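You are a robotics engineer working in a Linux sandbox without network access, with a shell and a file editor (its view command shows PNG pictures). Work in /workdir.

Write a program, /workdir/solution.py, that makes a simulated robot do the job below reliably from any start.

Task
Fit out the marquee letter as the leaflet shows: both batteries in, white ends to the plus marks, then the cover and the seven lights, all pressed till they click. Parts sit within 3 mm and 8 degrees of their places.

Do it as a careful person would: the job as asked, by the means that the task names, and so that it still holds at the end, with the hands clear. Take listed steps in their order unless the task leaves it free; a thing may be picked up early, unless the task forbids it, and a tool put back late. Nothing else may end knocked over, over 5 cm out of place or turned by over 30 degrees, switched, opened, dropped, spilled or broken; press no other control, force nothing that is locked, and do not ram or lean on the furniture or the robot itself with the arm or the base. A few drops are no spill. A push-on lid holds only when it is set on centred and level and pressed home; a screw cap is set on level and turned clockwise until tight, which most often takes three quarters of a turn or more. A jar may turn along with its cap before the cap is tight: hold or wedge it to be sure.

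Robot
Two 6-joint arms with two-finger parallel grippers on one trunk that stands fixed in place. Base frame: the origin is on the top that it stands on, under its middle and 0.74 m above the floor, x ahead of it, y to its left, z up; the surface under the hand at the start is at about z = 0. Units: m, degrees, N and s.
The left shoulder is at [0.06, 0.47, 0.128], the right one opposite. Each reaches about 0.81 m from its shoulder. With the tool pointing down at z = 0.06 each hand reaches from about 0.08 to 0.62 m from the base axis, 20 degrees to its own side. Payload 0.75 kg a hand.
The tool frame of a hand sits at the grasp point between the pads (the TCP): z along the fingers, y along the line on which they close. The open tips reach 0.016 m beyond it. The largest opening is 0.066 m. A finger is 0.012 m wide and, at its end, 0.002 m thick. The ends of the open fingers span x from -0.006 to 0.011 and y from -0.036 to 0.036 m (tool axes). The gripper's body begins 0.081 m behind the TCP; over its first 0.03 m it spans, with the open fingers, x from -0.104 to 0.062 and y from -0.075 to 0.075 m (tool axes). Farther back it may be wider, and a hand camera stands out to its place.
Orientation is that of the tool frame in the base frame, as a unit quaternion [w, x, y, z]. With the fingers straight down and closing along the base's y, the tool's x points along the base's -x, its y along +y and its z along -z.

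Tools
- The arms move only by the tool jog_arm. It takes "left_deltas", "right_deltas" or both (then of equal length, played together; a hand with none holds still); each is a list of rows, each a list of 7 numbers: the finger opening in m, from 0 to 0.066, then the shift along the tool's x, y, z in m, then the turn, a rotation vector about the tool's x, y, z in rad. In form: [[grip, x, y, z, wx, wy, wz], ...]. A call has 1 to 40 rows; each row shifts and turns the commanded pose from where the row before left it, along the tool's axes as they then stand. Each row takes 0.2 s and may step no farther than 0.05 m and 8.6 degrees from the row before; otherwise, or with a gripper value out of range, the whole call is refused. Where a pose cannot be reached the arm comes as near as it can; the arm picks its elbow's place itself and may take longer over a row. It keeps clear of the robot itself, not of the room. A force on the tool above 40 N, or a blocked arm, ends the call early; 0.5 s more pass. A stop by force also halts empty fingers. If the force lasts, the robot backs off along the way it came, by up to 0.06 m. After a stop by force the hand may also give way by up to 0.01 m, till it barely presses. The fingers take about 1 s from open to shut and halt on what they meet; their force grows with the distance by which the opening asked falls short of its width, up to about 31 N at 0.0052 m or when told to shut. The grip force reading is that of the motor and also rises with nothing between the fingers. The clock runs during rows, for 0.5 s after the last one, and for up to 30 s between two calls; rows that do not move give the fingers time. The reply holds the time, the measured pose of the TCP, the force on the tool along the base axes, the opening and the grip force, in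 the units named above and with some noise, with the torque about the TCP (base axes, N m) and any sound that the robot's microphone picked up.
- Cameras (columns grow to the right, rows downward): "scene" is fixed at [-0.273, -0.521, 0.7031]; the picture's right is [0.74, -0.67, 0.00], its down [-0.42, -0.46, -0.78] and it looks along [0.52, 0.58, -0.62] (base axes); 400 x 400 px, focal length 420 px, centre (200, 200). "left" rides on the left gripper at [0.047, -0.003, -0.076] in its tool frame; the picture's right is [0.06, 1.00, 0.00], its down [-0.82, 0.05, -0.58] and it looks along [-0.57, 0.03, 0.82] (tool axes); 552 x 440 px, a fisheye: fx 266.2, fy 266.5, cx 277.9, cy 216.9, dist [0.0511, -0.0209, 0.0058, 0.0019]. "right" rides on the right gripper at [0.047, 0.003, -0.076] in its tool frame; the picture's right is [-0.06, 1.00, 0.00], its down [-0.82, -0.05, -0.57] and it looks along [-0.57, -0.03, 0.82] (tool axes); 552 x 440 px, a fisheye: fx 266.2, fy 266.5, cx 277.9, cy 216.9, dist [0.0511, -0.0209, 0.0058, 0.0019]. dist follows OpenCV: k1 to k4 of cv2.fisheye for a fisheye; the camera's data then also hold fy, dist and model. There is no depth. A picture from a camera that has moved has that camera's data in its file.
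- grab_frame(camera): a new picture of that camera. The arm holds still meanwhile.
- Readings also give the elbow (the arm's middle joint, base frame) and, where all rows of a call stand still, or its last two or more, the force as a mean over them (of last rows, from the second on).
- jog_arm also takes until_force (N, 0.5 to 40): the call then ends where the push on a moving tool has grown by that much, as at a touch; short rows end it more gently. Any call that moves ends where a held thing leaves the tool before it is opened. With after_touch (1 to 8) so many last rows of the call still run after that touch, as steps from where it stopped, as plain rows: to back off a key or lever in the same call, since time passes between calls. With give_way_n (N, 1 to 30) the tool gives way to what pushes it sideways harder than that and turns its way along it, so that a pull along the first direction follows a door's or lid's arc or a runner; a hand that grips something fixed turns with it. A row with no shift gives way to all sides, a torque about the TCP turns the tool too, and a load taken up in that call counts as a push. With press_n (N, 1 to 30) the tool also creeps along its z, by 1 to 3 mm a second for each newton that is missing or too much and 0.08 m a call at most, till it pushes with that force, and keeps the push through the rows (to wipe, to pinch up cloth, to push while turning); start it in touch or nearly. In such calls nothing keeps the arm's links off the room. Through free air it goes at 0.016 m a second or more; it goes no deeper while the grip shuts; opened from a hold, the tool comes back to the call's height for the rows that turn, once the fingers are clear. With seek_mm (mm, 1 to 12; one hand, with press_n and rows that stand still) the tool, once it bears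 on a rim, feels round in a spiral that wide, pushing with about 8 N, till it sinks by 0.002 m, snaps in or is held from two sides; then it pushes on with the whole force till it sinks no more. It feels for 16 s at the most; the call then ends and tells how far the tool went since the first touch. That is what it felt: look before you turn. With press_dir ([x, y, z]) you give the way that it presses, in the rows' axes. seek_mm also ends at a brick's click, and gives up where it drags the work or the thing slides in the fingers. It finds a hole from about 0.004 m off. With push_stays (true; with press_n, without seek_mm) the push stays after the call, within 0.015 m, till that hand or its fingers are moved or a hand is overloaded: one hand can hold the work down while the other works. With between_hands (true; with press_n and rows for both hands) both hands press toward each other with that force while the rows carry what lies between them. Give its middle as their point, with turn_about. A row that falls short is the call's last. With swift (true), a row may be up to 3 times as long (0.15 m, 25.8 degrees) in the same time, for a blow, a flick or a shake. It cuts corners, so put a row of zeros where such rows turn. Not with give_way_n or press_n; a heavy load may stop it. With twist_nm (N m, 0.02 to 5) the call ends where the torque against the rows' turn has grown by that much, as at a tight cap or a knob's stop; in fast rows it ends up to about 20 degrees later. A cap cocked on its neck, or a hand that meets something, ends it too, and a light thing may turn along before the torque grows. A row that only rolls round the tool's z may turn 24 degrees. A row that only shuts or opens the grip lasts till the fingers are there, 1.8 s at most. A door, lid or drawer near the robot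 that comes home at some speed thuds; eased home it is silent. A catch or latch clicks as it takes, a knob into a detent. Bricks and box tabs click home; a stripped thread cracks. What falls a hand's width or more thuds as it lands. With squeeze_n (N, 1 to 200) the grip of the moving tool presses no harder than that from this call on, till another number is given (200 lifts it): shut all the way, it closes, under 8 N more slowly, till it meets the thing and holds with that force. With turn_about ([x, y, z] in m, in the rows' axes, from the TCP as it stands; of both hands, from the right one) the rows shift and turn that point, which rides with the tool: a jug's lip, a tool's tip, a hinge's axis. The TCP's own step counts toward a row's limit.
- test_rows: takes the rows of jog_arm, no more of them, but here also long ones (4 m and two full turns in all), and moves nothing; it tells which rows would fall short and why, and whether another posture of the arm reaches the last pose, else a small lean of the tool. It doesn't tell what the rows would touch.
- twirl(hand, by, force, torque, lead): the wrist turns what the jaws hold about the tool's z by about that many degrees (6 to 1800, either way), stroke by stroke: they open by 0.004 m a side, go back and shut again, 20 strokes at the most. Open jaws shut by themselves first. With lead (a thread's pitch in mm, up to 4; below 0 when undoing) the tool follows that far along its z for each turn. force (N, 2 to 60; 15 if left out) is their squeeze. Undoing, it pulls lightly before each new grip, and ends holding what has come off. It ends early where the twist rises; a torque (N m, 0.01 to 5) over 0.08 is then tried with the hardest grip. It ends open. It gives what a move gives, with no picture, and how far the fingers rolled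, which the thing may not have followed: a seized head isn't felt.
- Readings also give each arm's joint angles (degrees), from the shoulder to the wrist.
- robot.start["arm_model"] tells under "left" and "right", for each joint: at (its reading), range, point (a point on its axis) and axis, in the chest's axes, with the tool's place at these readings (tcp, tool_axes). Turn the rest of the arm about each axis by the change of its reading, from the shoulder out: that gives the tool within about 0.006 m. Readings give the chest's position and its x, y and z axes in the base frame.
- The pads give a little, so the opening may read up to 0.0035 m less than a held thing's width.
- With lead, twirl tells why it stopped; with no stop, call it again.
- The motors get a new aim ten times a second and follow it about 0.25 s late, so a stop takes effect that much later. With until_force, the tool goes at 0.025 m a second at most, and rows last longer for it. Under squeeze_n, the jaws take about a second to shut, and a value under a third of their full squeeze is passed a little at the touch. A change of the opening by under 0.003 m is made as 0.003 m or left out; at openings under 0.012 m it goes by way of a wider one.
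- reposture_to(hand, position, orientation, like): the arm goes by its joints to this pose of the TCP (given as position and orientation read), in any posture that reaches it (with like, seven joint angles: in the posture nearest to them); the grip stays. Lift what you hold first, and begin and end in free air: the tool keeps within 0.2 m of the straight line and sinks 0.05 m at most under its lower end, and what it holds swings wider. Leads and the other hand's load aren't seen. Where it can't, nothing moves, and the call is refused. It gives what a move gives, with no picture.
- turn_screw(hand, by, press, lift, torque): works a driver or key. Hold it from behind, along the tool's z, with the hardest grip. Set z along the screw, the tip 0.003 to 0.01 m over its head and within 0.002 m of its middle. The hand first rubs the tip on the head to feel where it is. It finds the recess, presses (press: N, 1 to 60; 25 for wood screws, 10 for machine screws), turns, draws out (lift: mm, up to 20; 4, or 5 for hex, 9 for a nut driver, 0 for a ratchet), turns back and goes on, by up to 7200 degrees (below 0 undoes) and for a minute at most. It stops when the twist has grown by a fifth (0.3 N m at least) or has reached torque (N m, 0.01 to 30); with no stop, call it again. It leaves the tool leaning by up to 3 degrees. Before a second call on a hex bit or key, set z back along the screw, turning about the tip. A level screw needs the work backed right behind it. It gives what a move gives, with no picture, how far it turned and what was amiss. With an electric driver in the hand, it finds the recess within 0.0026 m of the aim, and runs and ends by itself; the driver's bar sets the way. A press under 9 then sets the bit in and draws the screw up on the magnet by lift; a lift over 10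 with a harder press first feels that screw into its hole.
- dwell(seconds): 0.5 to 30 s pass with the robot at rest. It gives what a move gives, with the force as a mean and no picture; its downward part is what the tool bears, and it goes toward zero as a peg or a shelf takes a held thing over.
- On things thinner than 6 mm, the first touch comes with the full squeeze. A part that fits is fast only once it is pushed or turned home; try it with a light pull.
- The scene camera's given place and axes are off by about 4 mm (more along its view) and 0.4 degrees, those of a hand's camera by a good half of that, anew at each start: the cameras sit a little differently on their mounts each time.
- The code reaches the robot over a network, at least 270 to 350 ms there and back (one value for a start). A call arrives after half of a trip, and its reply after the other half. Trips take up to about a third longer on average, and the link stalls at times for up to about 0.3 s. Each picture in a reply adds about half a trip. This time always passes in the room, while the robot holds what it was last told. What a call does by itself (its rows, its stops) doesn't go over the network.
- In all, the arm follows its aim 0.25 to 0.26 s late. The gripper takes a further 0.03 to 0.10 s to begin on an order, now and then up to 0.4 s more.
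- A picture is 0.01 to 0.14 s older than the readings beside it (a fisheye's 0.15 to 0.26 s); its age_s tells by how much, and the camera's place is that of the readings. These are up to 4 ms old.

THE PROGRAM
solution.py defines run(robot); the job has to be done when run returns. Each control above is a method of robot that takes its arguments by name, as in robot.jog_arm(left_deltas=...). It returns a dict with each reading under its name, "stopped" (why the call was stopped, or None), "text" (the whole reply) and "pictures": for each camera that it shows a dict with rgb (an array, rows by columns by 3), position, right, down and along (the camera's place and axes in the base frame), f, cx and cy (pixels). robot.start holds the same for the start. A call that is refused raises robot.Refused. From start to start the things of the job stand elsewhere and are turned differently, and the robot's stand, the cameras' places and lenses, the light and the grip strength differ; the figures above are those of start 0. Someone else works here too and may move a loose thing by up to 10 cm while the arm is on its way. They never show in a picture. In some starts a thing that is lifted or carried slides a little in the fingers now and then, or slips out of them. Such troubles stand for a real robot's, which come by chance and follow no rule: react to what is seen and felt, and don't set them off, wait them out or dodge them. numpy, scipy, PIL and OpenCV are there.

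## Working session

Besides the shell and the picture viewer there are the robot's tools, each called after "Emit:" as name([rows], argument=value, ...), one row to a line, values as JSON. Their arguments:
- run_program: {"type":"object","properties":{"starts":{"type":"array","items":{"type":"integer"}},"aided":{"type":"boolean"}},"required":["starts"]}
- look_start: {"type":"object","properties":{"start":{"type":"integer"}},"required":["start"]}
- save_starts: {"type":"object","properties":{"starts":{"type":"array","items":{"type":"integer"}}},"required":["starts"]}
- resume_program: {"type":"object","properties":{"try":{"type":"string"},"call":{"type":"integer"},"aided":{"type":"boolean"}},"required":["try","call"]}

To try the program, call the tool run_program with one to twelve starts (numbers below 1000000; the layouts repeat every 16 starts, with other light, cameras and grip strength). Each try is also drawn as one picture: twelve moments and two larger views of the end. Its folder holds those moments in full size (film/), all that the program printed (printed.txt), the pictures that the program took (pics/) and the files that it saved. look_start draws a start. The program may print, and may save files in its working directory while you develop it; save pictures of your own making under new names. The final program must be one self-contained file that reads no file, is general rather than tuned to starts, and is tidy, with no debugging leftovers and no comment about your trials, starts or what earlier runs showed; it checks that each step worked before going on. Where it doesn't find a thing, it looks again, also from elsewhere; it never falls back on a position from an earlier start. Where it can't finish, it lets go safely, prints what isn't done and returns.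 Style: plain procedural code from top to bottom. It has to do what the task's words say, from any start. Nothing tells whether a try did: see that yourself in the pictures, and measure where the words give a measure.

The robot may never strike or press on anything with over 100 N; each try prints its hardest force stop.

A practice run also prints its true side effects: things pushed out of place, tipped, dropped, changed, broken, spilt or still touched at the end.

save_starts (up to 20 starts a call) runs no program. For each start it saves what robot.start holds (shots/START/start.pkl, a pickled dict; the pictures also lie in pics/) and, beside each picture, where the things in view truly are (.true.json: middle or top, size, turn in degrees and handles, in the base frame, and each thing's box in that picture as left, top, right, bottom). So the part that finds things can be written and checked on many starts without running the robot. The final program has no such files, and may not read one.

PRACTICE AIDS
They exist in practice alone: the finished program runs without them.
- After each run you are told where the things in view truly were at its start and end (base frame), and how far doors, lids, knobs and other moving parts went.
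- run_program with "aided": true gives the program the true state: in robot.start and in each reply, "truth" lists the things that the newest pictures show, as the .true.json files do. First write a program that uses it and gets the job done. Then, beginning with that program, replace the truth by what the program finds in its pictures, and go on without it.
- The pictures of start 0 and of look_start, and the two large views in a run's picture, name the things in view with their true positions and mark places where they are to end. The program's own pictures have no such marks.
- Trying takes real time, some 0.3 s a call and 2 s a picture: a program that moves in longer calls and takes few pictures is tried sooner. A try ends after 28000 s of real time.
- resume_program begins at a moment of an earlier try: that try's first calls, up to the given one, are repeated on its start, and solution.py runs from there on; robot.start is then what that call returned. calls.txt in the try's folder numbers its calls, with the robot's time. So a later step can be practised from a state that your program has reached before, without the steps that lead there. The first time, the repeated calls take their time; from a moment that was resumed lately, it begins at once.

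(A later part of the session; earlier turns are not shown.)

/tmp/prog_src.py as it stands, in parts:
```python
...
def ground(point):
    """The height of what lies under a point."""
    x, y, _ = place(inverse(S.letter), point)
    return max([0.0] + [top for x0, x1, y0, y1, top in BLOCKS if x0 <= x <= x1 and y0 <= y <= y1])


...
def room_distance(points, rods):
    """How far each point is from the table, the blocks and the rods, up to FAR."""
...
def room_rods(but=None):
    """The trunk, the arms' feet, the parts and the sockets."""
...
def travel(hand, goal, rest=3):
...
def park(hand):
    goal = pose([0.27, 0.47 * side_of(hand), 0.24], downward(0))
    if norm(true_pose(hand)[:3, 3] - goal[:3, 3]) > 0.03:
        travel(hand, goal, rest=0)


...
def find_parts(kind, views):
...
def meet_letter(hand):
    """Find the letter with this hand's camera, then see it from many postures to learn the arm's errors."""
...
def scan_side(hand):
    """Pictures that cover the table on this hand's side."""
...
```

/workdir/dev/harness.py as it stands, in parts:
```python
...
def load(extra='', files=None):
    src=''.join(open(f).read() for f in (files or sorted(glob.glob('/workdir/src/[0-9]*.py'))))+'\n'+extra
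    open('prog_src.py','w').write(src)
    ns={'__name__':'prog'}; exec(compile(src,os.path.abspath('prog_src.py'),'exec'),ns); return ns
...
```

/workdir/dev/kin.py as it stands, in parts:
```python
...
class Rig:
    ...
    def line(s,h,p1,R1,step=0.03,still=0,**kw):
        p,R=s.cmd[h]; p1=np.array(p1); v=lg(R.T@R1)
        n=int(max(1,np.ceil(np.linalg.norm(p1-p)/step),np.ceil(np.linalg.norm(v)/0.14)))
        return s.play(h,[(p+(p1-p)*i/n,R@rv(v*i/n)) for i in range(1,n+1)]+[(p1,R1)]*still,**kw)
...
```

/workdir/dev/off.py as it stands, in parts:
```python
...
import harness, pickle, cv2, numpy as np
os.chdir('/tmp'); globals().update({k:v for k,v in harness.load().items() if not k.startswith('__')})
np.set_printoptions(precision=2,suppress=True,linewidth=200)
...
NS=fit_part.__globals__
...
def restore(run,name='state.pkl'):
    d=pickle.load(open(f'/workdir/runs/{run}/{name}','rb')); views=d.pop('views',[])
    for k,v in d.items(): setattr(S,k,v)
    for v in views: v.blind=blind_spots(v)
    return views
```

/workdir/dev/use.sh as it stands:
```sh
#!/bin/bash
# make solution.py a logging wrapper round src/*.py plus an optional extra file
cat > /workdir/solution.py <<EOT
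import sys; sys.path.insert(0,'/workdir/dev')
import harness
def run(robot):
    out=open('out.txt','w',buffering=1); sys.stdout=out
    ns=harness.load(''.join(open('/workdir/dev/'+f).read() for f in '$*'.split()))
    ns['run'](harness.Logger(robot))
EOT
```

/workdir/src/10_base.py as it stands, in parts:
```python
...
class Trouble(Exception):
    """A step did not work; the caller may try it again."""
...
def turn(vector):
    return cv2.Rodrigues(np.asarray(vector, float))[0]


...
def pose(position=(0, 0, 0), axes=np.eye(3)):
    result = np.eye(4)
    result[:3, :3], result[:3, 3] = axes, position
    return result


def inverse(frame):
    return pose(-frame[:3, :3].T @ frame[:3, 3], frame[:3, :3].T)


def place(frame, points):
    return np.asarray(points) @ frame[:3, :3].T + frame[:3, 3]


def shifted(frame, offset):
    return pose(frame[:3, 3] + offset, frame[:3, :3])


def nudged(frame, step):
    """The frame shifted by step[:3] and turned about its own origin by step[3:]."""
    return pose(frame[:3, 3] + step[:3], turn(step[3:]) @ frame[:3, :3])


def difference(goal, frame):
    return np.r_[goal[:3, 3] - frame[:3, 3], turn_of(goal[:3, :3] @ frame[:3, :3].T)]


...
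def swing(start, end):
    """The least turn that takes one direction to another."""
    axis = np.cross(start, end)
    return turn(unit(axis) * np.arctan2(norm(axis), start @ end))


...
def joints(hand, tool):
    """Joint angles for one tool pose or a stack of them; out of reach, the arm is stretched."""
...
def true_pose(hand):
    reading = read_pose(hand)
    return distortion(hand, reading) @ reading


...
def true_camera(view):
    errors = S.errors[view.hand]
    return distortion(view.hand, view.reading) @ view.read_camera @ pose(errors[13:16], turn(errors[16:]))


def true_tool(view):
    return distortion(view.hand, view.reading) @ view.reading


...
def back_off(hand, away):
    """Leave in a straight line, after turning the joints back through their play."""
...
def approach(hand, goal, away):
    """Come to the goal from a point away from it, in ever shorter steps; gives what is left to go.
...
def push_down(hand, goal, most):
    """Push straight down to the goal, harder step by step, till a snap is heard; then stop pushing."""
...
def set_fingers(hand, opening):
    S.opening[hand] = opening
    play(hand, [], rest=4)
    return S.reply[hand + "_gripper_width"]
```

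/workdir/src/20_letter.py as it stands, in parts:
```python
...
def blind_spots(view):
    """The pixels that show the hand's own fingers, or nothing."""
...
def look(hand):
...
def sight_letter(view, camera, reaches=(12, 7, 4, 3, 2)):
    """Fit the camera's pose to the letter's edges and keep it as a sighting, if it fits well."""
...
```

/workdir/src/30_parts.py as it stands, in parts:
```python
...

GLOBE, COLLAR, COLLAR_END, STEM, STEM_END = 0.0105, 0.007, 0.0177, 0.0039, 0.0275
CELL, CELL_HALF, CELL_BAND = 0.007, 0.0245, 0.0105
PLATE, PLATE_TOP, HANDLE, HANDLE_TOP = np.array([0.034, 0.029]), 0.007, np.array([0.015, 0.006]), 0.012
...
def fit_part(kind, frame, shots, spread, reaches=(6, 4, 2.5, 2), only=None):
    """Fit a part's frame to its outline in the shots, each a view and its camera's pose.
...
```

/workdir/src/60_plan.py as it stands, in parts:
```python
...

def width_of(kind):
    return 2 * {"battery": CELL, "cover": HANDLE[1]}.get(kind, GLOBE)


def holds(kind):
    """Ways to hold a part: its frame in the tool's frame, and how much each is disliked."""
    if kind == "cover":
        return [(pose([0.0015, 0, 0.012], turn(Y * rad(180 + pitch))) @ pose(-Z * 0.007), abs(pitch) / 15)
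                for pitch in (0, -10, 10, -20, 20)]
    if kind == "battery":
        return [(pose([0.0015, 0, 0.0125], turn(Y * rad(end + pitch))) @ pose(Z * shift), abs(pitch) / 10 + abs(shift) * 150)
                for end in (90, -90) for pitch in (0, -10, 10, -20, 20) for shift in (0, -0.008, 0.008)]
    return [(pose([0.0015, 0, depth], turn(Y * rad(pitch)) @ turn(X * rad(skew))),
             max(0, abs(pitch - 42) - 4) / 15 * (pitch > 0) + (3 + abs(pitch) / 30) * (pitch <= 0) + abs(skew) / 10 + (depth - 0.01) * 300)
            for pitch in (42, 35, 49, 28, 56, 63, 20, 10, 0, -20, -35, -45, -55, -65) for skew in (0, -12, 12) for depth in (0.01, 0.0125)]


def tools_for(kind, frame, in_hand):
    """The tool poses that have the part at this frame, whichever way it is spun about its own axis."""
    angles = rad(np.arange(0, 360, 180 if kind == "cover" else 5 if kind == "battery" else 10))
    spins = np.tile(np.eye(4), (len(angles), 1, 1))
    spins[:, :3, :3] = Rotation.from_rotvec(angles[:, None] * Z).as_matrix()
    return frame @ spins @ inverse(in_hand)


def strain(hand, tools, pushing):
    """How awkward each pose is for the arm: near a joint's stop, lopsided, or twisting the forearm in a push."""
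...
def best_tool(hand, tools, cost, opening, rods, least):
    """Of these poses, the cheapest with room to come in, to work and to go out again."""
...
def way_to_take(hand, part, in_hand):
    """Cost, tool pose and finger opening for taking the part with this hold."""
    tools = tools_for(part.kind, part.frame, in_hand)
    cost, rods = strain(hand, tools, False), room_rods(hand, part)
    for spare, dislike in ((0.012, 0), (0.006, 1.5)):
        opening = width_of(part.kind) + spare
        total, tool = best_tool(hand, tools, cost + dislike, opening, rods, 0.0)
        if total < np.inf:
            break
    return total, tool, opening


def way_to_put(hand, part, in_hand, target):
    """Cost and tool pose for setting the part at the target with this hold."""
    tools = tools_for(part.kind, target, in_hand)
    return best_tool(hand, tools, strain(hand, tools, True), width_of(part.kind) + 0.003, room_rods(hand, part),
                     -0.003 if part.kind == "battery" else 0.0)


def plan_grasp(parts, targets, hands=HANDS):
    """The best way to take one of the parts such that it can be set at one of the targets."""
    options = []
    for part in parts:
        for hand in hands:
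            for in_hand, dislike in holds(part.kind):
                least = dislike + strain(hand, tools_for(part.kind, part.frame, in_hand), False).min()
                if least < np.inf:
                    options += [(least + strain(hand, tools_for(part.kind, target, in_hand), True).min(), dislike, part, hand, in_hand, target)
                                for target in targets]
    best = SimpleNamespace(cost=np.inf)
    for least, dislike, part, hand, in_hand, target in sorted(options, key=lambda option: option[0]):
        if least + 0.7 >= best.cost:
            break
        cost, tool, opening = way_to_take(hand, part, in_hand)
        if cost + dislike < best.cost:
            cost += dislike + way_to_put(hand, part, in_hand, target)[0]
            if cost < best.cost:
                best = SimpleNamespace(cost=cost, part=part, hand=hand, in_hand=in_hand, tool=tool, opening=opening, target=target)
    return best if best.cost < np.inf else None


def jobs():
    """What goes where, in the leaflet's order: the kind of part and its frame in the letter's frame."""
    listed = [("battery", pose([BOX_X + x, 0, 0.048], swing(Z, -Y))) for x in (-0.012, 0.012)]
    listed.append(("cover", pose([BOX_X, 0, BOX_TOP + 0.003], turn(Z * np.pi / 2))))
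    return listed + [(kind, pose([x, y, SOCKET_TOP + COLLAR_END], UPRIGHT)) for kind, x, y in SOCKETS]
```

View /workdir/v/a.png

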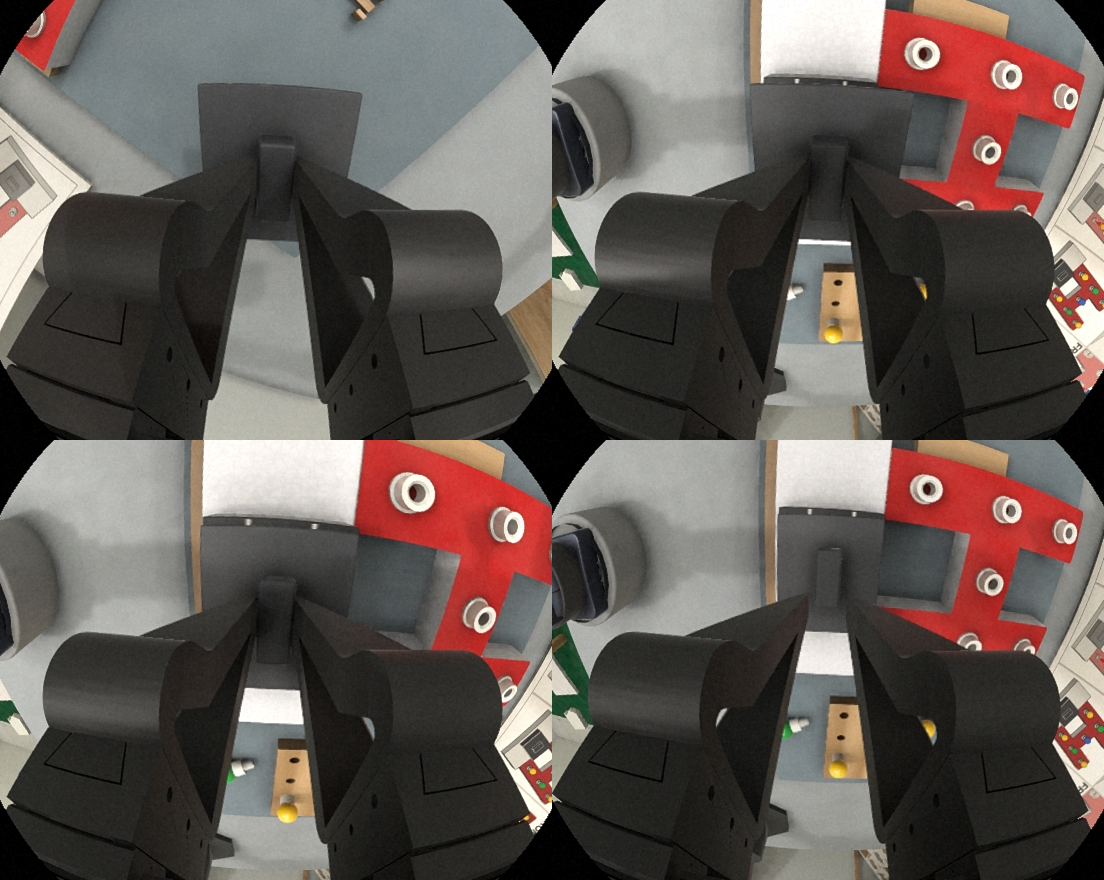

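```bash
cd /workdir; python3 - <<'EOF'
p='src/60_plan.py'; s=open(p).read()
s=s.replace('room_rods(hand, part)','room_rods(part)')
old=s[s.index('def holds(kind):'):s.index('def tools_for')]
s=s.replace(old,'''def holds(kind):
    """Ways to hold a part: its frame in the tool's frame, and how badly each suits carrying and pushing."""
    if kind == "cover":
        return [(pose([0.0015, 0, 0.012], turn(Y * rad(180 + pitch))) @ pose(-Z * 0.007), 0.0, abs(pitch) / 15)
                for pitch in (0, -10, 10, -20, 20, -35, 35)]
    if kind == "battery":
        return [(pose([0.0015, 0, 0.0125], turn(Y * rad(end + pitch))) @ pose(Z * shift), abs(shift) * 50, abs(pitch) / 10 + abs(shift) * 100)
                for end in (90, -90) for pitch in (0, -10, 10, -20, 20, -35, 35) for shift in (0, -0.008, 0.008, -0.016, 0.016)]
    return [(pose([0.0015, 0, depth], turn(Y * rad(pitch)) @ turn(X * rad(skew))), abs(skew) / 10 + (depth - 0.01) * 300,
             max(0, abs(pitch - 42) - 4) / 15 * (pitch > 0) + (3 + abs(pitch) / 30) * (pitch <= 0) + 9 * (abs(pitch) > 65 or abs(skew) > 12))
            for pitch in (42, 35, 49, 28, 56, 63, 77, 92, 107, 20, 10, 0, -20, -35, -45, -55, -65, -77, -92, -107)
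            for skew in (0, -12, 12, -25, 25) for depth in (0.01, 0.0125)]


''')
old=s[s.index('def plan_grasp'):s.index('def jobs')]
s=s.replace(old,'''def plan_grasp(parts, target, dearest):
    """The best way to take one of the parts such that it can be pushed in at the target, if one is given."""
    options = []
    for hand in HANDS:
        for in_hand, loose, weak in holds(parts[0].kind):
            dislike = loose if target is None else loose + weak
            if dislike < dearest:
                putting = 0 if target is None else strain(hand, tools_for(parts[0].kind, target, in_hand), True).min()
                options += [(dislike + putting + strain(hand, tools_for(part.kind, part.frame, in_hand), False).min(),
                             dislike, part, hand, in_hand) for part in parts if dislike + putting < dearest]
    best = None
    for least, dislike, part, hand, in_hand in sorted(options, key=lambda option: option[0]):
        if least + 0.7 * (best is not None) >= dearest:
            break
        cost, tool, opening = way_to_take(hand, part, in_hand)
        cost += dislike
        if cost < dearest and target is not None:
            cost += way_to_put(hand, part, in_hand, target)[0]
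        if cost < dearest:
            dearest, best = cost, SimpleNamespace(cost=cost, part=part, hand=hand, tool=tool, opening=opening)
    return best


def resting_frames(kind, part):
    """Places on the board, clear of everything, where the part could lie, in every heading."""
    spots = place(S.letter, [(x, y, BOARD_TOP) for x in np.linspace(-0.09, 0.09, 7) for y in np.linspace(-0.255, 0.255, 18)])
    room = room_distance(spots + Z * 0.05, room_rods(part))
    flat = [max(ground(spot + reach * np.array([np.cos(a), np.sin(a), 0])) for a in np.arange(12) * np.pi / 6 for reach in (0.015, 0.03, 0.043))
            for spot in spots]
    height, axes = {"battery": (CELL, swing(Z, X)), "cover": (PLATE_TOP, np.eye(3))}.get(kind, (GLOBE, turn(Y * rad(103))))
    return [pose(spot + Z * height, turn(Z * yaw) @ axes) for spot, gap, top in zip(spots, room, flat)
            if gap > 0.045 and top <= BOARD_TOP for yaw in rad(np.arange(0, 360, 30))]


def plan_rest(part, target):
    """A tool pose that lays the held part down where it can well be taken for the target."""
    frames, kind, options = resting_frames(part.kind, part), part.kind, []
    if not frames:
        return None
    usual = [in_hand for in_hand, loose, weak in holds(kind) if loose + weak < 0.01]
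    for hand in HANDS:
        for in_hand in usual:
            putting = strain(hand, tools_for(kind, target, in_hand), True).min()
            options.append([putting + strain(hand, tools_for(kind, frame, in_hand), False).min() for frame in frames])
    least = np.min(options, 0) + [strain(part.hand, tools_for(kind, frame, part.in_hand), False).min() for frame in frames]
    best, dearest = None, np.inf
    for index in np.argsort(least)[:40]:
        if least[index] + 2.5 >= dearest:
            break
        tools = tools_for(kind, frames[index], part.in_hand)
        cost, tool = best_tool(part.hand, tools, strain(part.hand, tools, False), width_of(kind) + 0.008, room_rods(part), -0.001)
        if cost < dearest:
            grasp = plan_grasp([SimpleNamespace(kind=kind, frame=frames[index])], target, GOOD_COST)
            cost += grasp.cost if grasp else 20
            if cost < dearest:
                best, dearest = tool, cost
    note('rest', len(frames), dearest)  #dev
    return best


''')
s=s.replace('''def width_of(kind):''','''GOOD_COST = 5.0


def width_of(kind):''')
open(p,'w').write(s)
EOF
cat > src/70_handle.py <<'EOF'


# ---------------------------------------------------------------- handling a part

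def other_hand(hand):
    return HANDS[hand == "left"]


def without(parts, part):
    return [other for other in parts if other is not part]


def see_in_hand(part, spread=(0.002, 0.1)):
    """Measure how the held part sits in the fingers; gives the picture and how well the part's outline fits."""
    view = look(part.hand)
    shots = [(view, inverse(true_tool(view)) @ true_camera(view))]
    shift, tilt = spread
    frame, quality = fit_part(part.kind, part.in_hand, shots, np.r_[shift, 0.001, shift, 0.04, tilt, 0.04], (10, 6, 4, 2.5, 2))
    if quality < 0.75:
        for step in [(x, 0, z, 0, angle, 0) for x, z in ((0, 0), (0.004, 0), (-0.004, 0), (0, 0.004)) for angle in (0, 0.25, -0.25)]:
            trial, share = fit_part(part.kind, nudged(part.in_hand, np.array(step)), shots, np.r_[0.003, 0.001, 0.003, 0.04, 0.2, 0.04])
            if share > quality + 0.12:
                frame, quality = trial, share
    note('in hand %.2f' % quality, fmt(frame[:3, 3], 1000), 'moved', moved(frame, part.in_hand), keep=(view, shots[0][1], part.kind, frame))  #dev
    if quality > 0.4:
        part.in_hand = frame
    return view, quality


def take(grasp):
    """Check that the part is still there, grip it, lift it and see how it sits in the fingers."""
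    hand, part = grasp.hand, grasp.part
    park(other_hand(hand))
    S.opening[hand] = grasp.opening
    away = -grasp.tool[:3, 2] * 0.05
    travel(hand, shifted(grasp.tool, away))
    view = look(hand)
    frame, quality = fit_part(part.kind, part.frame, [(view, true_camera(view))], np.r_[[0.0012] * 3, [0.05] * 3])
    note('refit %.2f' % quality, moved(frame, part.frame), keep=(view, true_camera(view), part.kind, frame))  #dev
    if quality < 0.45:
        raise Trouble("the %s part is not where it was seen" % part.kind)
    tool = frame @ inverse(part.frame) @ grasp.tool
    part.frame = frame
    if norm(approach(hand, tool, away * 0.8)) > 0.004:
        back_off(hand, away)
        raise Trouble("the fingers did not get round the %s part" % part.kind)
    part.hand, part.in_hand = hand, inverse(true_pose(hand)) @ frame
    part.grip = set_fingers(hand, 0.0)
    note('grip %.1f' % (part.grip * 1000))  #dev
    if not -0.0045 < part.grip - width_of(part.kind) < 0.003:
        set_fingers(hand, grasp.opening)
        back_off(hand, away)
        raise Trouble("the fingers missed the %s part" % part.kind)
    part.in_hand[1, 3] = 0.0
    S.held, S.parts = part, without(S.parts, part)
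    back_off(hand, Z * 0.05)
    if see_in_hand(part)[1] < 0.4:
        raise Trouble("the %s part cannot be made out in the fingers" % part.kind)


def release(spare):
    """Open the fingers a little and draw them away from the part."""
    part, S.held = S.held, None
    tool = true_pose(part.hand)
    part.frame = tool @ part.in_hand
    set_fingers(part.hand, width_of(part.kind) + spare)
    back_off(part.hand, -tool[:3, 2] * 0.05)
    S.parts.append(part)


def see_again(hand, part, spread):
    """Fit the part anew in a picture from where the hand is; gives how well its outline fits."""
    view = look(hand)
    frame, quality = fit_part(part.kind, part.frame, [(view, true_camera(view))], np.repeat(spread, 3))
    note('again %.2f' % quality, moved(frame, part.frame), keep=(view, true_camera(view), part.kind, frame))  #dev
    if quality > 0.45:
        part.frame = frame
    return quality


def lay_down(target):
    """Lay the held part on the board, so that it can be taken in a better way."""
    part = S.held
    tool = plan_rest(part, target)
    if tool is None:
        raise Trouble("there is no room to lay the %s part down" % part.kind)
    travel(part.hand, shifted(tool, Z * 0.035))
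    approach(part.hand, tool, Z * 0.03)
    release(0.008)
    if see_again(part.hand, part, (0.002, 0.15)) < 0.6:
        raise Trouble("the %s part did not stay where it was laid" % part.kind)


def misfit(kind, frame, target):
    """How far a part is beside its place, how far above it, and by what angle it is turned from it."""
    offset = frame[:3, 3] - target[:3, 3]
    angle = np.arccos(np.clip(frame[:3, 2] @ target[:3, 2], -1, 1))
    if kind == "cover":
        angle = max(angle, np.arccos(min(1.0, abs(frame[:3, 0] @ target[:3, 0]))))
    return norm(offset[:2]), offset[2], angle


def is_started(part, target):
    """Whether the part lies in the mouth of its place, so that a push from above takes it home."""
    beside, above, angle = misfit(part.kind, part.frame, target)
    return beside < 0.003 and above < 0.0075 and angle < rad(12)


def place_seen(view, spot):
    """Where a part's place is, by this picture if it shows the letter well enough."""
    if sight_letter(view, true_camera(view), (7, 4, 3, 2)):
        seen = true_camera(view) @ inverse(S.sightings[-1].seen_from) @ spot
        note('local', moved(seen, S.letter @ spot))  #dev
        return pose(seen[:3, 3], (S.letter @ spot)[:3, :3])
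    note('no sighting')  #dev
    return S.letter @ spot


def push_in(hand, tool, gap):
    """Come down to a gap above the tool's last pose and push; tells whether it snapped."""
    for _ in range(3):
        if norm(approach(hand, shifted(tool, Z * gap), Z * 0.022)[:2]) < 0.001:
            break
        back_off(hand, Z * 0.022)
    return push_down(hand, tool, 22.0)


def set_in(spot):
    """Set the held part in its place and push it till it snaps; if it only gets started, leave it there."""
    part, hand = S.held, S.held.hand
    for _ in range(3):
        tool = way_to_put(hand, part, part.in_hand, S.letter @ spot)[1]
        if tool is None:
            break
        # From a little to the side, the cover hides the box, which is as dark as itself.
        travel(hand, shifted(tool, Z * 0.037 + tool[:3, 0] * 0.018 * (part.kind == "cover")))
        view, quality = see_in_hand(part)
        target = place_seen(view, spot)
        tools = tools_for(part.kind, target, part.in_hand)
        nearby = np.einsum("nij,ij->n", tools[:, :3, :3], tool[:3, :3]) > 2.9
        tool = way_to_put(hand, part, part.in_hand, target, nearby)[1]
        note('put', None if tool is None else fmt(np.degrees(joints(hand, tool)), 1, 0) + ' z ' + fmt(tool[:3, 2], 1, 2))  #dev
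        if tool is None or quality < 0.4:
            continue
        snapped = push_in(hand, tool, 0.011 if part.kind in ("battery", "cover") else 0.014)
        if not snapped:
            see_in_hand(part)
        part.frame = true_pose(hand) @ part.in_hand
        if snapped or is_started(part, target):
            release(0.003)
            return snapped
        back_off(hand, Z * 0.03)
    lay_down(S.letter @ spot)
    return False


def press_home(part, spot):
    """Push a part that is started in its place home with the fingertips; tells whether it snapped."""
    opening, depth = 0.006, 0.016 + {"battery": 0.0063, "cover": HANDLE_TOP}.get(part.kind, 0.01)
    axes = {"battery": [swing(Z, X), swing(Z, -X)], "cover": [UPRIGHT]}.get(part.kind, [np.eye(3)])
    tools = np.concatenate([tools_for(part.kind, S.letter @ spot, pose([0.0015, 0, depth], turn(Y * rad(pitch)) @ turned))
                            for turned in axes for pitch in (0, -10, 10)])
    cost, tool, hand = min(((*best_tool(hand, tools, strain(hand, tools, True) + 100 * (1 + tools[:, 2, 2]), opening, room_rods(part), -0.001), hand)
                            for hand in HANDS), key=lambda way: way[0])
    if tool is None:
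        raise Trouble("no hand can press on the %s part" % part.kind)
    park(other_hand(hand))
    S.opening[hand] = opening
    travel(hand, shifted(tool, Z * 0.045))
    tool = shifted(tool, (place_seen(look(hand), spot) - S.letter @ spot)[:3, 3])
    snapped = push_in(hand, tool, 0.014)
    back_off(hand, Z * 0.05)
    return snapped
EOF
cat > src/80_run.py <<'EOF'


# ---------------------------------------------------------------- the job

def begin(robot):
    S.robot, S.reply, S.sounds, S.sightings, S.filled = robot, robot.start, [], [], set()
    S.letter, S.parts, S.fitted, S.held = None, [], [], None
    chest = pose(robot.start["chest position"], np.array(robot.start["chest axes"]).T)
    S.shoulder = {hand: place(chest, robot.start["arm_model"][hand]["point"][1]) for hand in HANDS}
    S.errors = {hand: np.zeros(len(ARM_SPREAD)) for hand in HANDS}
    S.opening = {hand: 0.066 for hand in HANDS}


def survey(first):
    """Look over the whole table with both hands and find the parts."""
    views = []
    for hand in HANDS[::-1]:
        park(other_hand(hand))
        S.opening[hand] = 0.066
        views += (meet_letter(hand) if first else []) + scan_side(hand)
    S.parts = [part for kind in KINDS for part in find_parts(kind, views)]
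    note('survey', [(part.kind[:3], fmt(part.frame[:3, 3], 1000, 0)) for part in S.parts])  #dev
    note_views(views)  #dev


def try_to_fit(kind, spot, may_press):
    """One try at a place; gives the part once it has snapped in."""
    target = S.letter @ spot
    parts = [part for part in S.parts if part.kind == kind]
    if not parts:
        raise Trouble("no %s part is to be seen" % kind)
    for part in parts:
        if may_press and is_started(part, target):
            return part if press_home(part, spot) else None
    grasp = plan_grasp(parts, target, GOOD_COST)
    direct = grasp is not None
    grasp = grasp or plan_grasp(parts, None, np.inf)
    if grasp is None:
        raise Trouble("no %s part can be gripped" % kind)
    note('=====', kind, grasp.hand, 'cost %.1f' % grasp.cost, 'direct' if direct else 'RELAY', 'call', S.robot.n)  #dev
    take(grasp)
    if not direct:
        return lay_down(target)
    return grasp.part if set_in(spot) else None


def fit(kind, spot):
    for attempt in range(8):
        try:
            part = try_to_fit(kind, spot, True)
            if part:
                see_again(part.hand, part, (0.002, 0.1))  #dev
                note('seated', moved(part.frame, S.letter @ spot))  #dev
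                part.frame = S.letter @ spot
                S.parts, S.fitted = without(S.parts, part), S.fitted + [part]
                return
        except Trouble as trouble:
            print(trouble)
            if S.held:
                lay_down(S.letter @ spot)
            survey(False)
    raise Trouble("the %s part would not go in" % kind)


def work():
    for index, (kind, spot) in list(enumerate(jobs()))[len(S.fitted):]:
        fit(kind, spot)
        S.filled.add(index - 3)
    for hand in HANDS:
        park(hand)


def run(robot):
    begin(robot)
    survey(True)
    work()
EOF
python3 - <<'EOF'
p='/workdir/src/60_plan.py'; s=open(p).read()
s=s.replace('''def way_to_put(hand, part, in_hand, target):
    """Cost and tool pose for setting the part at the target with this hold."""
    tools = tools_for(part.kind, target, in_hand)
''','''def way_to_put(hand, part, in_hand, target, spins=slice(None)):
    """Cost and tool pose for setting the part at the target with this hold."""
    tools = tools_for(part.kind, target, in_hand)[spins]
''')
open(p,'w').write(s)
p='/workdir/src/30_parts.py'; s=open(p).read()
s=s.replace('GLOBE, COLLAR, COLLAR_END','KINDS = ("battery", "cover", "blue", "green", "yellow")\nGLOBE, COLLAR, COLLAR_END',1)
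open(p,'w').write(s)
EOF
cat > dev/x0.py <<'EOF'
import pickle
np.set_printoptions(precision=2,suppress=True,linewidth=200)
KEEP=[]
def dump(name,**kw):
    pickle.dump(dict({k:v for k,v in vars(S).items() if k!='robot'},**kw),open(name,'wb'))
def resume(robot,run,name='state.pkl'):
    d=pickle.load(open(f'/workdir/runs/{run}/{name}','rb')); views=d.pop('views',[])
    for k,v in d.items(): setattr(S,k,v)
    for v in views: v.blind=blind_spots(v)
    S.robot,S.reply,S.sounds=robot,robot.start,[]
    return views
def fmt(a,k=1,d=1): return ' '.join('%.*f'%(d,x*k) for x in a)
def moved(a,b): d=difference(a,b); return '['+fmt(d[:3],1000)+' | '+fmt(np.degrees(d[3:]))+']'
def note(*a,keep=None):
    if keep is not None:
        with open('keep.pkl','ab') as f: pickle.dump(keep,f)
        KEEP.append(0); a=a+('k%d'%(len(KEEP)-1),)
    print(*a)
def note_reply():
    r=S.reply; t='|'.join(l[:110] for l in r['text'].split('\n') if not l.startswith(('t:','left_','right_','chest','left joints','right joints','stops so','heard: snap')))
    if t or r['stopped']: print('  !! call',S.robot.n,r['stopped'],t)
def note_views(views): dump('survey%d.pkl'%S.robot.n,views=views)
EOF
cat > dev/x6.py <<'EOF'
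def run(robot):
    views=resume(robot,'010_start1')
    S.parts=[p for k in KINDS for p in find_parts(k,views)]
    try: work()
    finally: dump('state.pkl')
EOF
sed -i "s/harness.load().items()/harness.load(open('\/workdir\/dev\/x0.py').read()).items()/" dev/off.py
cat > dev/t_plan.py <<'EOF'
import sys; sys.path.insert(0,'/workdir/dev')
from off import *
import time
NS['note']=lambda *a,**k:None
for run in sys.argv[1:]:
    views=restore(run); S.parts=[p for k in KINDS for p in find_parts(k,views)]
    t0=time.time(); line=[]
    for kind,F in jobs():
        T=S.letter@F; mine=[p for p in S.parts if p.kind==kind]; b=plan_grasp(mine,T,GOOD_COST); tag=''
        if b is None:
            b=plan_grasp(mine,None,np.inf)
            if b is None: p=mine[0]; line.append('%s NONE%s'%(kind[:3],np.round(p.frame[:2,3],2)))
            else:
                p=b.part; p.hand=b.hand; p.in_hand=inverse(b.tool)@p.frame; S.parts=without(S.parts,p); t1=time.time(); tool=plan_rest(p,T); tag='RE(%s %.1f %.0fs)'%(b.hand[0],b.cost,time.time()-t1)
                if tool is None: line.append(tag+'NOREST'); b=None
                else:
                    p.frame=tool@p.in_hand; b=plan_grasp([p],T,GOOD_COST)
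                    if b is None: line.append(tag+'BAD')
        if b is not None:
            p=b.part; ih=inverse(b.tool)@p.frame; line.append('%s%s %s %.1f a%d%s'%(tag,kind[:3],b.hand[0],b.cost,np.degrees(np.arctan2(ih[0,2],ih[2,2])),'n' if b.opening<width_of(kind)+.01 else ''))
        S.parts=[q for q in S.parts if q is not p]; p.frame=T; S.fitted.append(p)
    print(run[9:],'%.0fs'%(time.time()-t0),'|'.join(line),flush=True)
EOF
dev/use.sh x0.py x6.py
(python3 dev/t_plan.py 010_start{0,1,3,4,6} 011_start{7,8,9} > /tmp/a.txt 2>&1 & python3 dev/t_plan.py 011_start{10,11,12,13,14,15,18,21} > /tmp/b.txt 2>&1; wait); cat /tmp/a.txt /tmp/b.txt
```

```text
0 3s bat l 1.7 a-90|bat l 1.7 a-90|cov l 0.1 a180|blu r 0.7 a35|gre r 1.7 a35|gre r 3.0 a41|yel r 0.7 a34|yel r 1.1 a35|yel r 1.7 a41|yel r 4.8 a56
1 3s bat l 1.7 a-90|bat l 1.7 a-90|cov l 0.1 a180|blu r 1.2 a42|gre r 1.0 a35|gre r 1.4 a27|yel r 0.4 a34|yel r 1.5 a41|yel r 1.8 a35|yel r 2.2 a56
3 58s bat l 1.6 a-90|RE(l 2.5 1s)bat l 1.6 a-90|cov l 0.1 a180|RE(r 5.9 0s)blu r 0.9 a35|gre r 0.5 a35|RE(r 3.0 1s)gre r 3.4 a56|yel r 1.0 a35|yel r 2.4 a42|yel r 4.6 a63|RE(r 3.5 1s)yel r 1.7 a49
4 34s bat l 1.6 a-90|bat l 2.2 a-90|cov l 0.1 a180|blu r 2.0 a42|gre r 2.8 a56|RE(r 2.1 1s)gre r 1.2 a42|yel r 0.3 a34|yel r 1.6 a35|RE(r 0.1 0s)yel r 1.1 a42|RE(r 6.9 1s)yel r 3.4 a55
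6 2s bat l 1.8 a-90|bat l 1.7 a-90|cov l 0.2 a180|blu r 2.0 a49|gre r 0.7 a35|gre r 2.1 a42|yel r 0.6 a35|yel r 1.3 a35|yel r 1.3 a41|yel r 2.9 a35
7 28s bat l 1.7 a-90|bat l 4.4 a-90n|cov l 0.1 a180|blu r 3.2 a63|gre r 2.9 a49|RE(r 3.5 1s)gre l 1.7 a42|yel r 1.2 a42|yel r 1.7 a49|yel r 3.0 a63|RE(r 0.2 0s)yel l 1.1 a35
8 3s bat l 1.7 a-90|bat l 1.7 a-90|cov l 0.1 a180|blu r 2.4 a56|gre r 1.2 a35|gre r 1.2 a41|yel r 1.6 a42|yel r 2.6 a48|yel r 2.6 a63|yel r 3.6 a56
9 17s bat l 1.6 a-90|bat l 1.7 a-90|cov l 0.0 a180|blu l 1.7 a41|gre r 0.6 a42|RE(r 3.3 0s)gre r 1.5 a49|yel r 0.5 a42|yel r 1.6 a49|yel r 2.9 a55|RE(r 3.8 0s)yel r 1.6 a49
10 4s bat l 1.6 a-90|bat l 3.1 a-90|cov l 0.1 a180|blu r 2.4 a56|gre r 1.1 a42|gre r 2.6 a62|yel r 0.8 a35|yel r 1.3 a42|yel r 2.1 a34|yel r 3.4 a56
11 6s bat l 1.7 a-90|bat l 4.8 a-90|cov l 0.1 a180|blu r 1.5 a34|gre r 1.3 a42|gre r 2.8 a63|yel r 0.9 a34|yel r 1.5 a42|yel r 1.2 a34|yel r 3.5 a56
12 29s bat l 1.6 a-90|bat l 2.8 a-90|cov l 0.0 a180|blu r 1.1 a34|gre r 1.5 a34|RE(r 5.1 1s)gre r 2.8 a62|yel r 0.6 a35|yel r 1.1 a34|yel r 1.2 a42|yel r 3.5 a56
13 6s bat l 1.7 a-90|bat l 1.8 a-90|cov l 0.1 a180|RE(r 0.2 1s)blu r 1.6 a49|gre r 1.8 a48|RE(r 0.1 1s)gre r 1.4 a41|yel r 0.3 a35|yel r 0.9 a42|yel r 2.2 a49|yel r 3.3 a49
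14 33s bat l 1.7 a-90|bat l 1.7 a-90|cov l 0.1 a180|blu r 1.9 a42|gre r 2.6 a48|gre r 2.6 a28|yel r 0.7 a35|yel r 1.2 a42|RE(r 2.7 1s)yel r 0.9 a35|RE(r 4.4 0s)yel r 1.1 a35
15 10s bat l 1.6 a-90|bat l 1.6 a-90|cov l 0.1 a180|blu r 4.2 a42n|gre r 0.9 a35|gre r 1.4 a42|yel r 0.6 a42|yel r 2.5 a35|RE(r 0.3 0s)yel r 0.6 a35|RE(r 0.3 1s)yel r 0.9 a35
18 26s bat l 2.1 a90|bat l 2.3 a-90|cov l 0.3 a180|blu r 2.5 a55|gre r 4.0 a35|RE(r 0.4 0s)gre r 1.1 a35|yel r 0.4 a35|yel r 1.4 a35|RE(r 2.5 0s)yel r 1.0 a35|yel NONE[ 0.24 -0.16]
21 5s bat l 1.7 a-90|bat l 3.2 a90|cov l 0.1 a180|blu r 1.3 a42|gre r 1.3 a34|gre r 1.8 a48|yel r 0.6 a35|yel r 1.0 a42|yel r 2.7 a49|RE(r 1.9 1s)yel r 2.2 a48
```

Emit:
resume_program(try="010_start1", call=61)

```text
start 1: the program ran to its end; ended at 1094 s after 552 calls; force stops 0; side effects: none; picture: runs/015_start1/film.png
truly, at the start (base frame, m): purple battery middle [0.288, 0.248, 0.018], turned 97.0 degrees; purple battery middle [0.287, 0.13, 0.018], turned -113.0 degrees; battery cover middle [0.358, 0.214, 0.021], turned 39.0 degrees; yellow globe light middle [0.315, -0.26, 0.02], turned 83.0 degrees; yellow globe light middle [0.319, -0.169, 0.02], turned -136.0 degrees; yellow globe light middle [0.235, -0.218, 0.032], turned -90.0 degrees; yellow globe light middle [0.132, -0.29, 0.009], turned 171.0 degrees; green globe light middle [0.367, -0.273, 0.02], turned 116.0 degrees; green globe light middle [0.182, -0.174, 0.02], turned 71.0 degrees; blue globe light middle [0.38, -0.124, 0.02], turned 46.0 degrees; red marquee letter middle [0.292, 0.0, 0.034], turned -90.0 degrees; marquee work board middle [0.293, 0.0, 0.012], turned -90.0 degrees; marquee leaflet middle [0.575, -0.084, 0.133],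 turned -93.0 degrees
truly, at the end (base frame, m): battery cover middle [0.21, 0.0, 0.06], turned -90.0 degrees; yellow globe light middle [0.266, 0.053, 0.055], turned -125.0 degrees; yellow globe light middle [0.266, -0.054, 0.056], turned -125.0 degrees; yellow globe light middle [0.386, 0.052, 0.055], turned -12.0 degrees; yellow globe light middle [0.386, -0.053, 0.055], turned 150.0 degrees; green globe light middle [0.326, -0.053, 0.056], turned -117.0 degrees; green globe light middle [0.326, 0.053, 0.056], turned -87.0 degrees; blue globe light middle [0.326, -0.001, 0.056], turned -124.0 degrees
```

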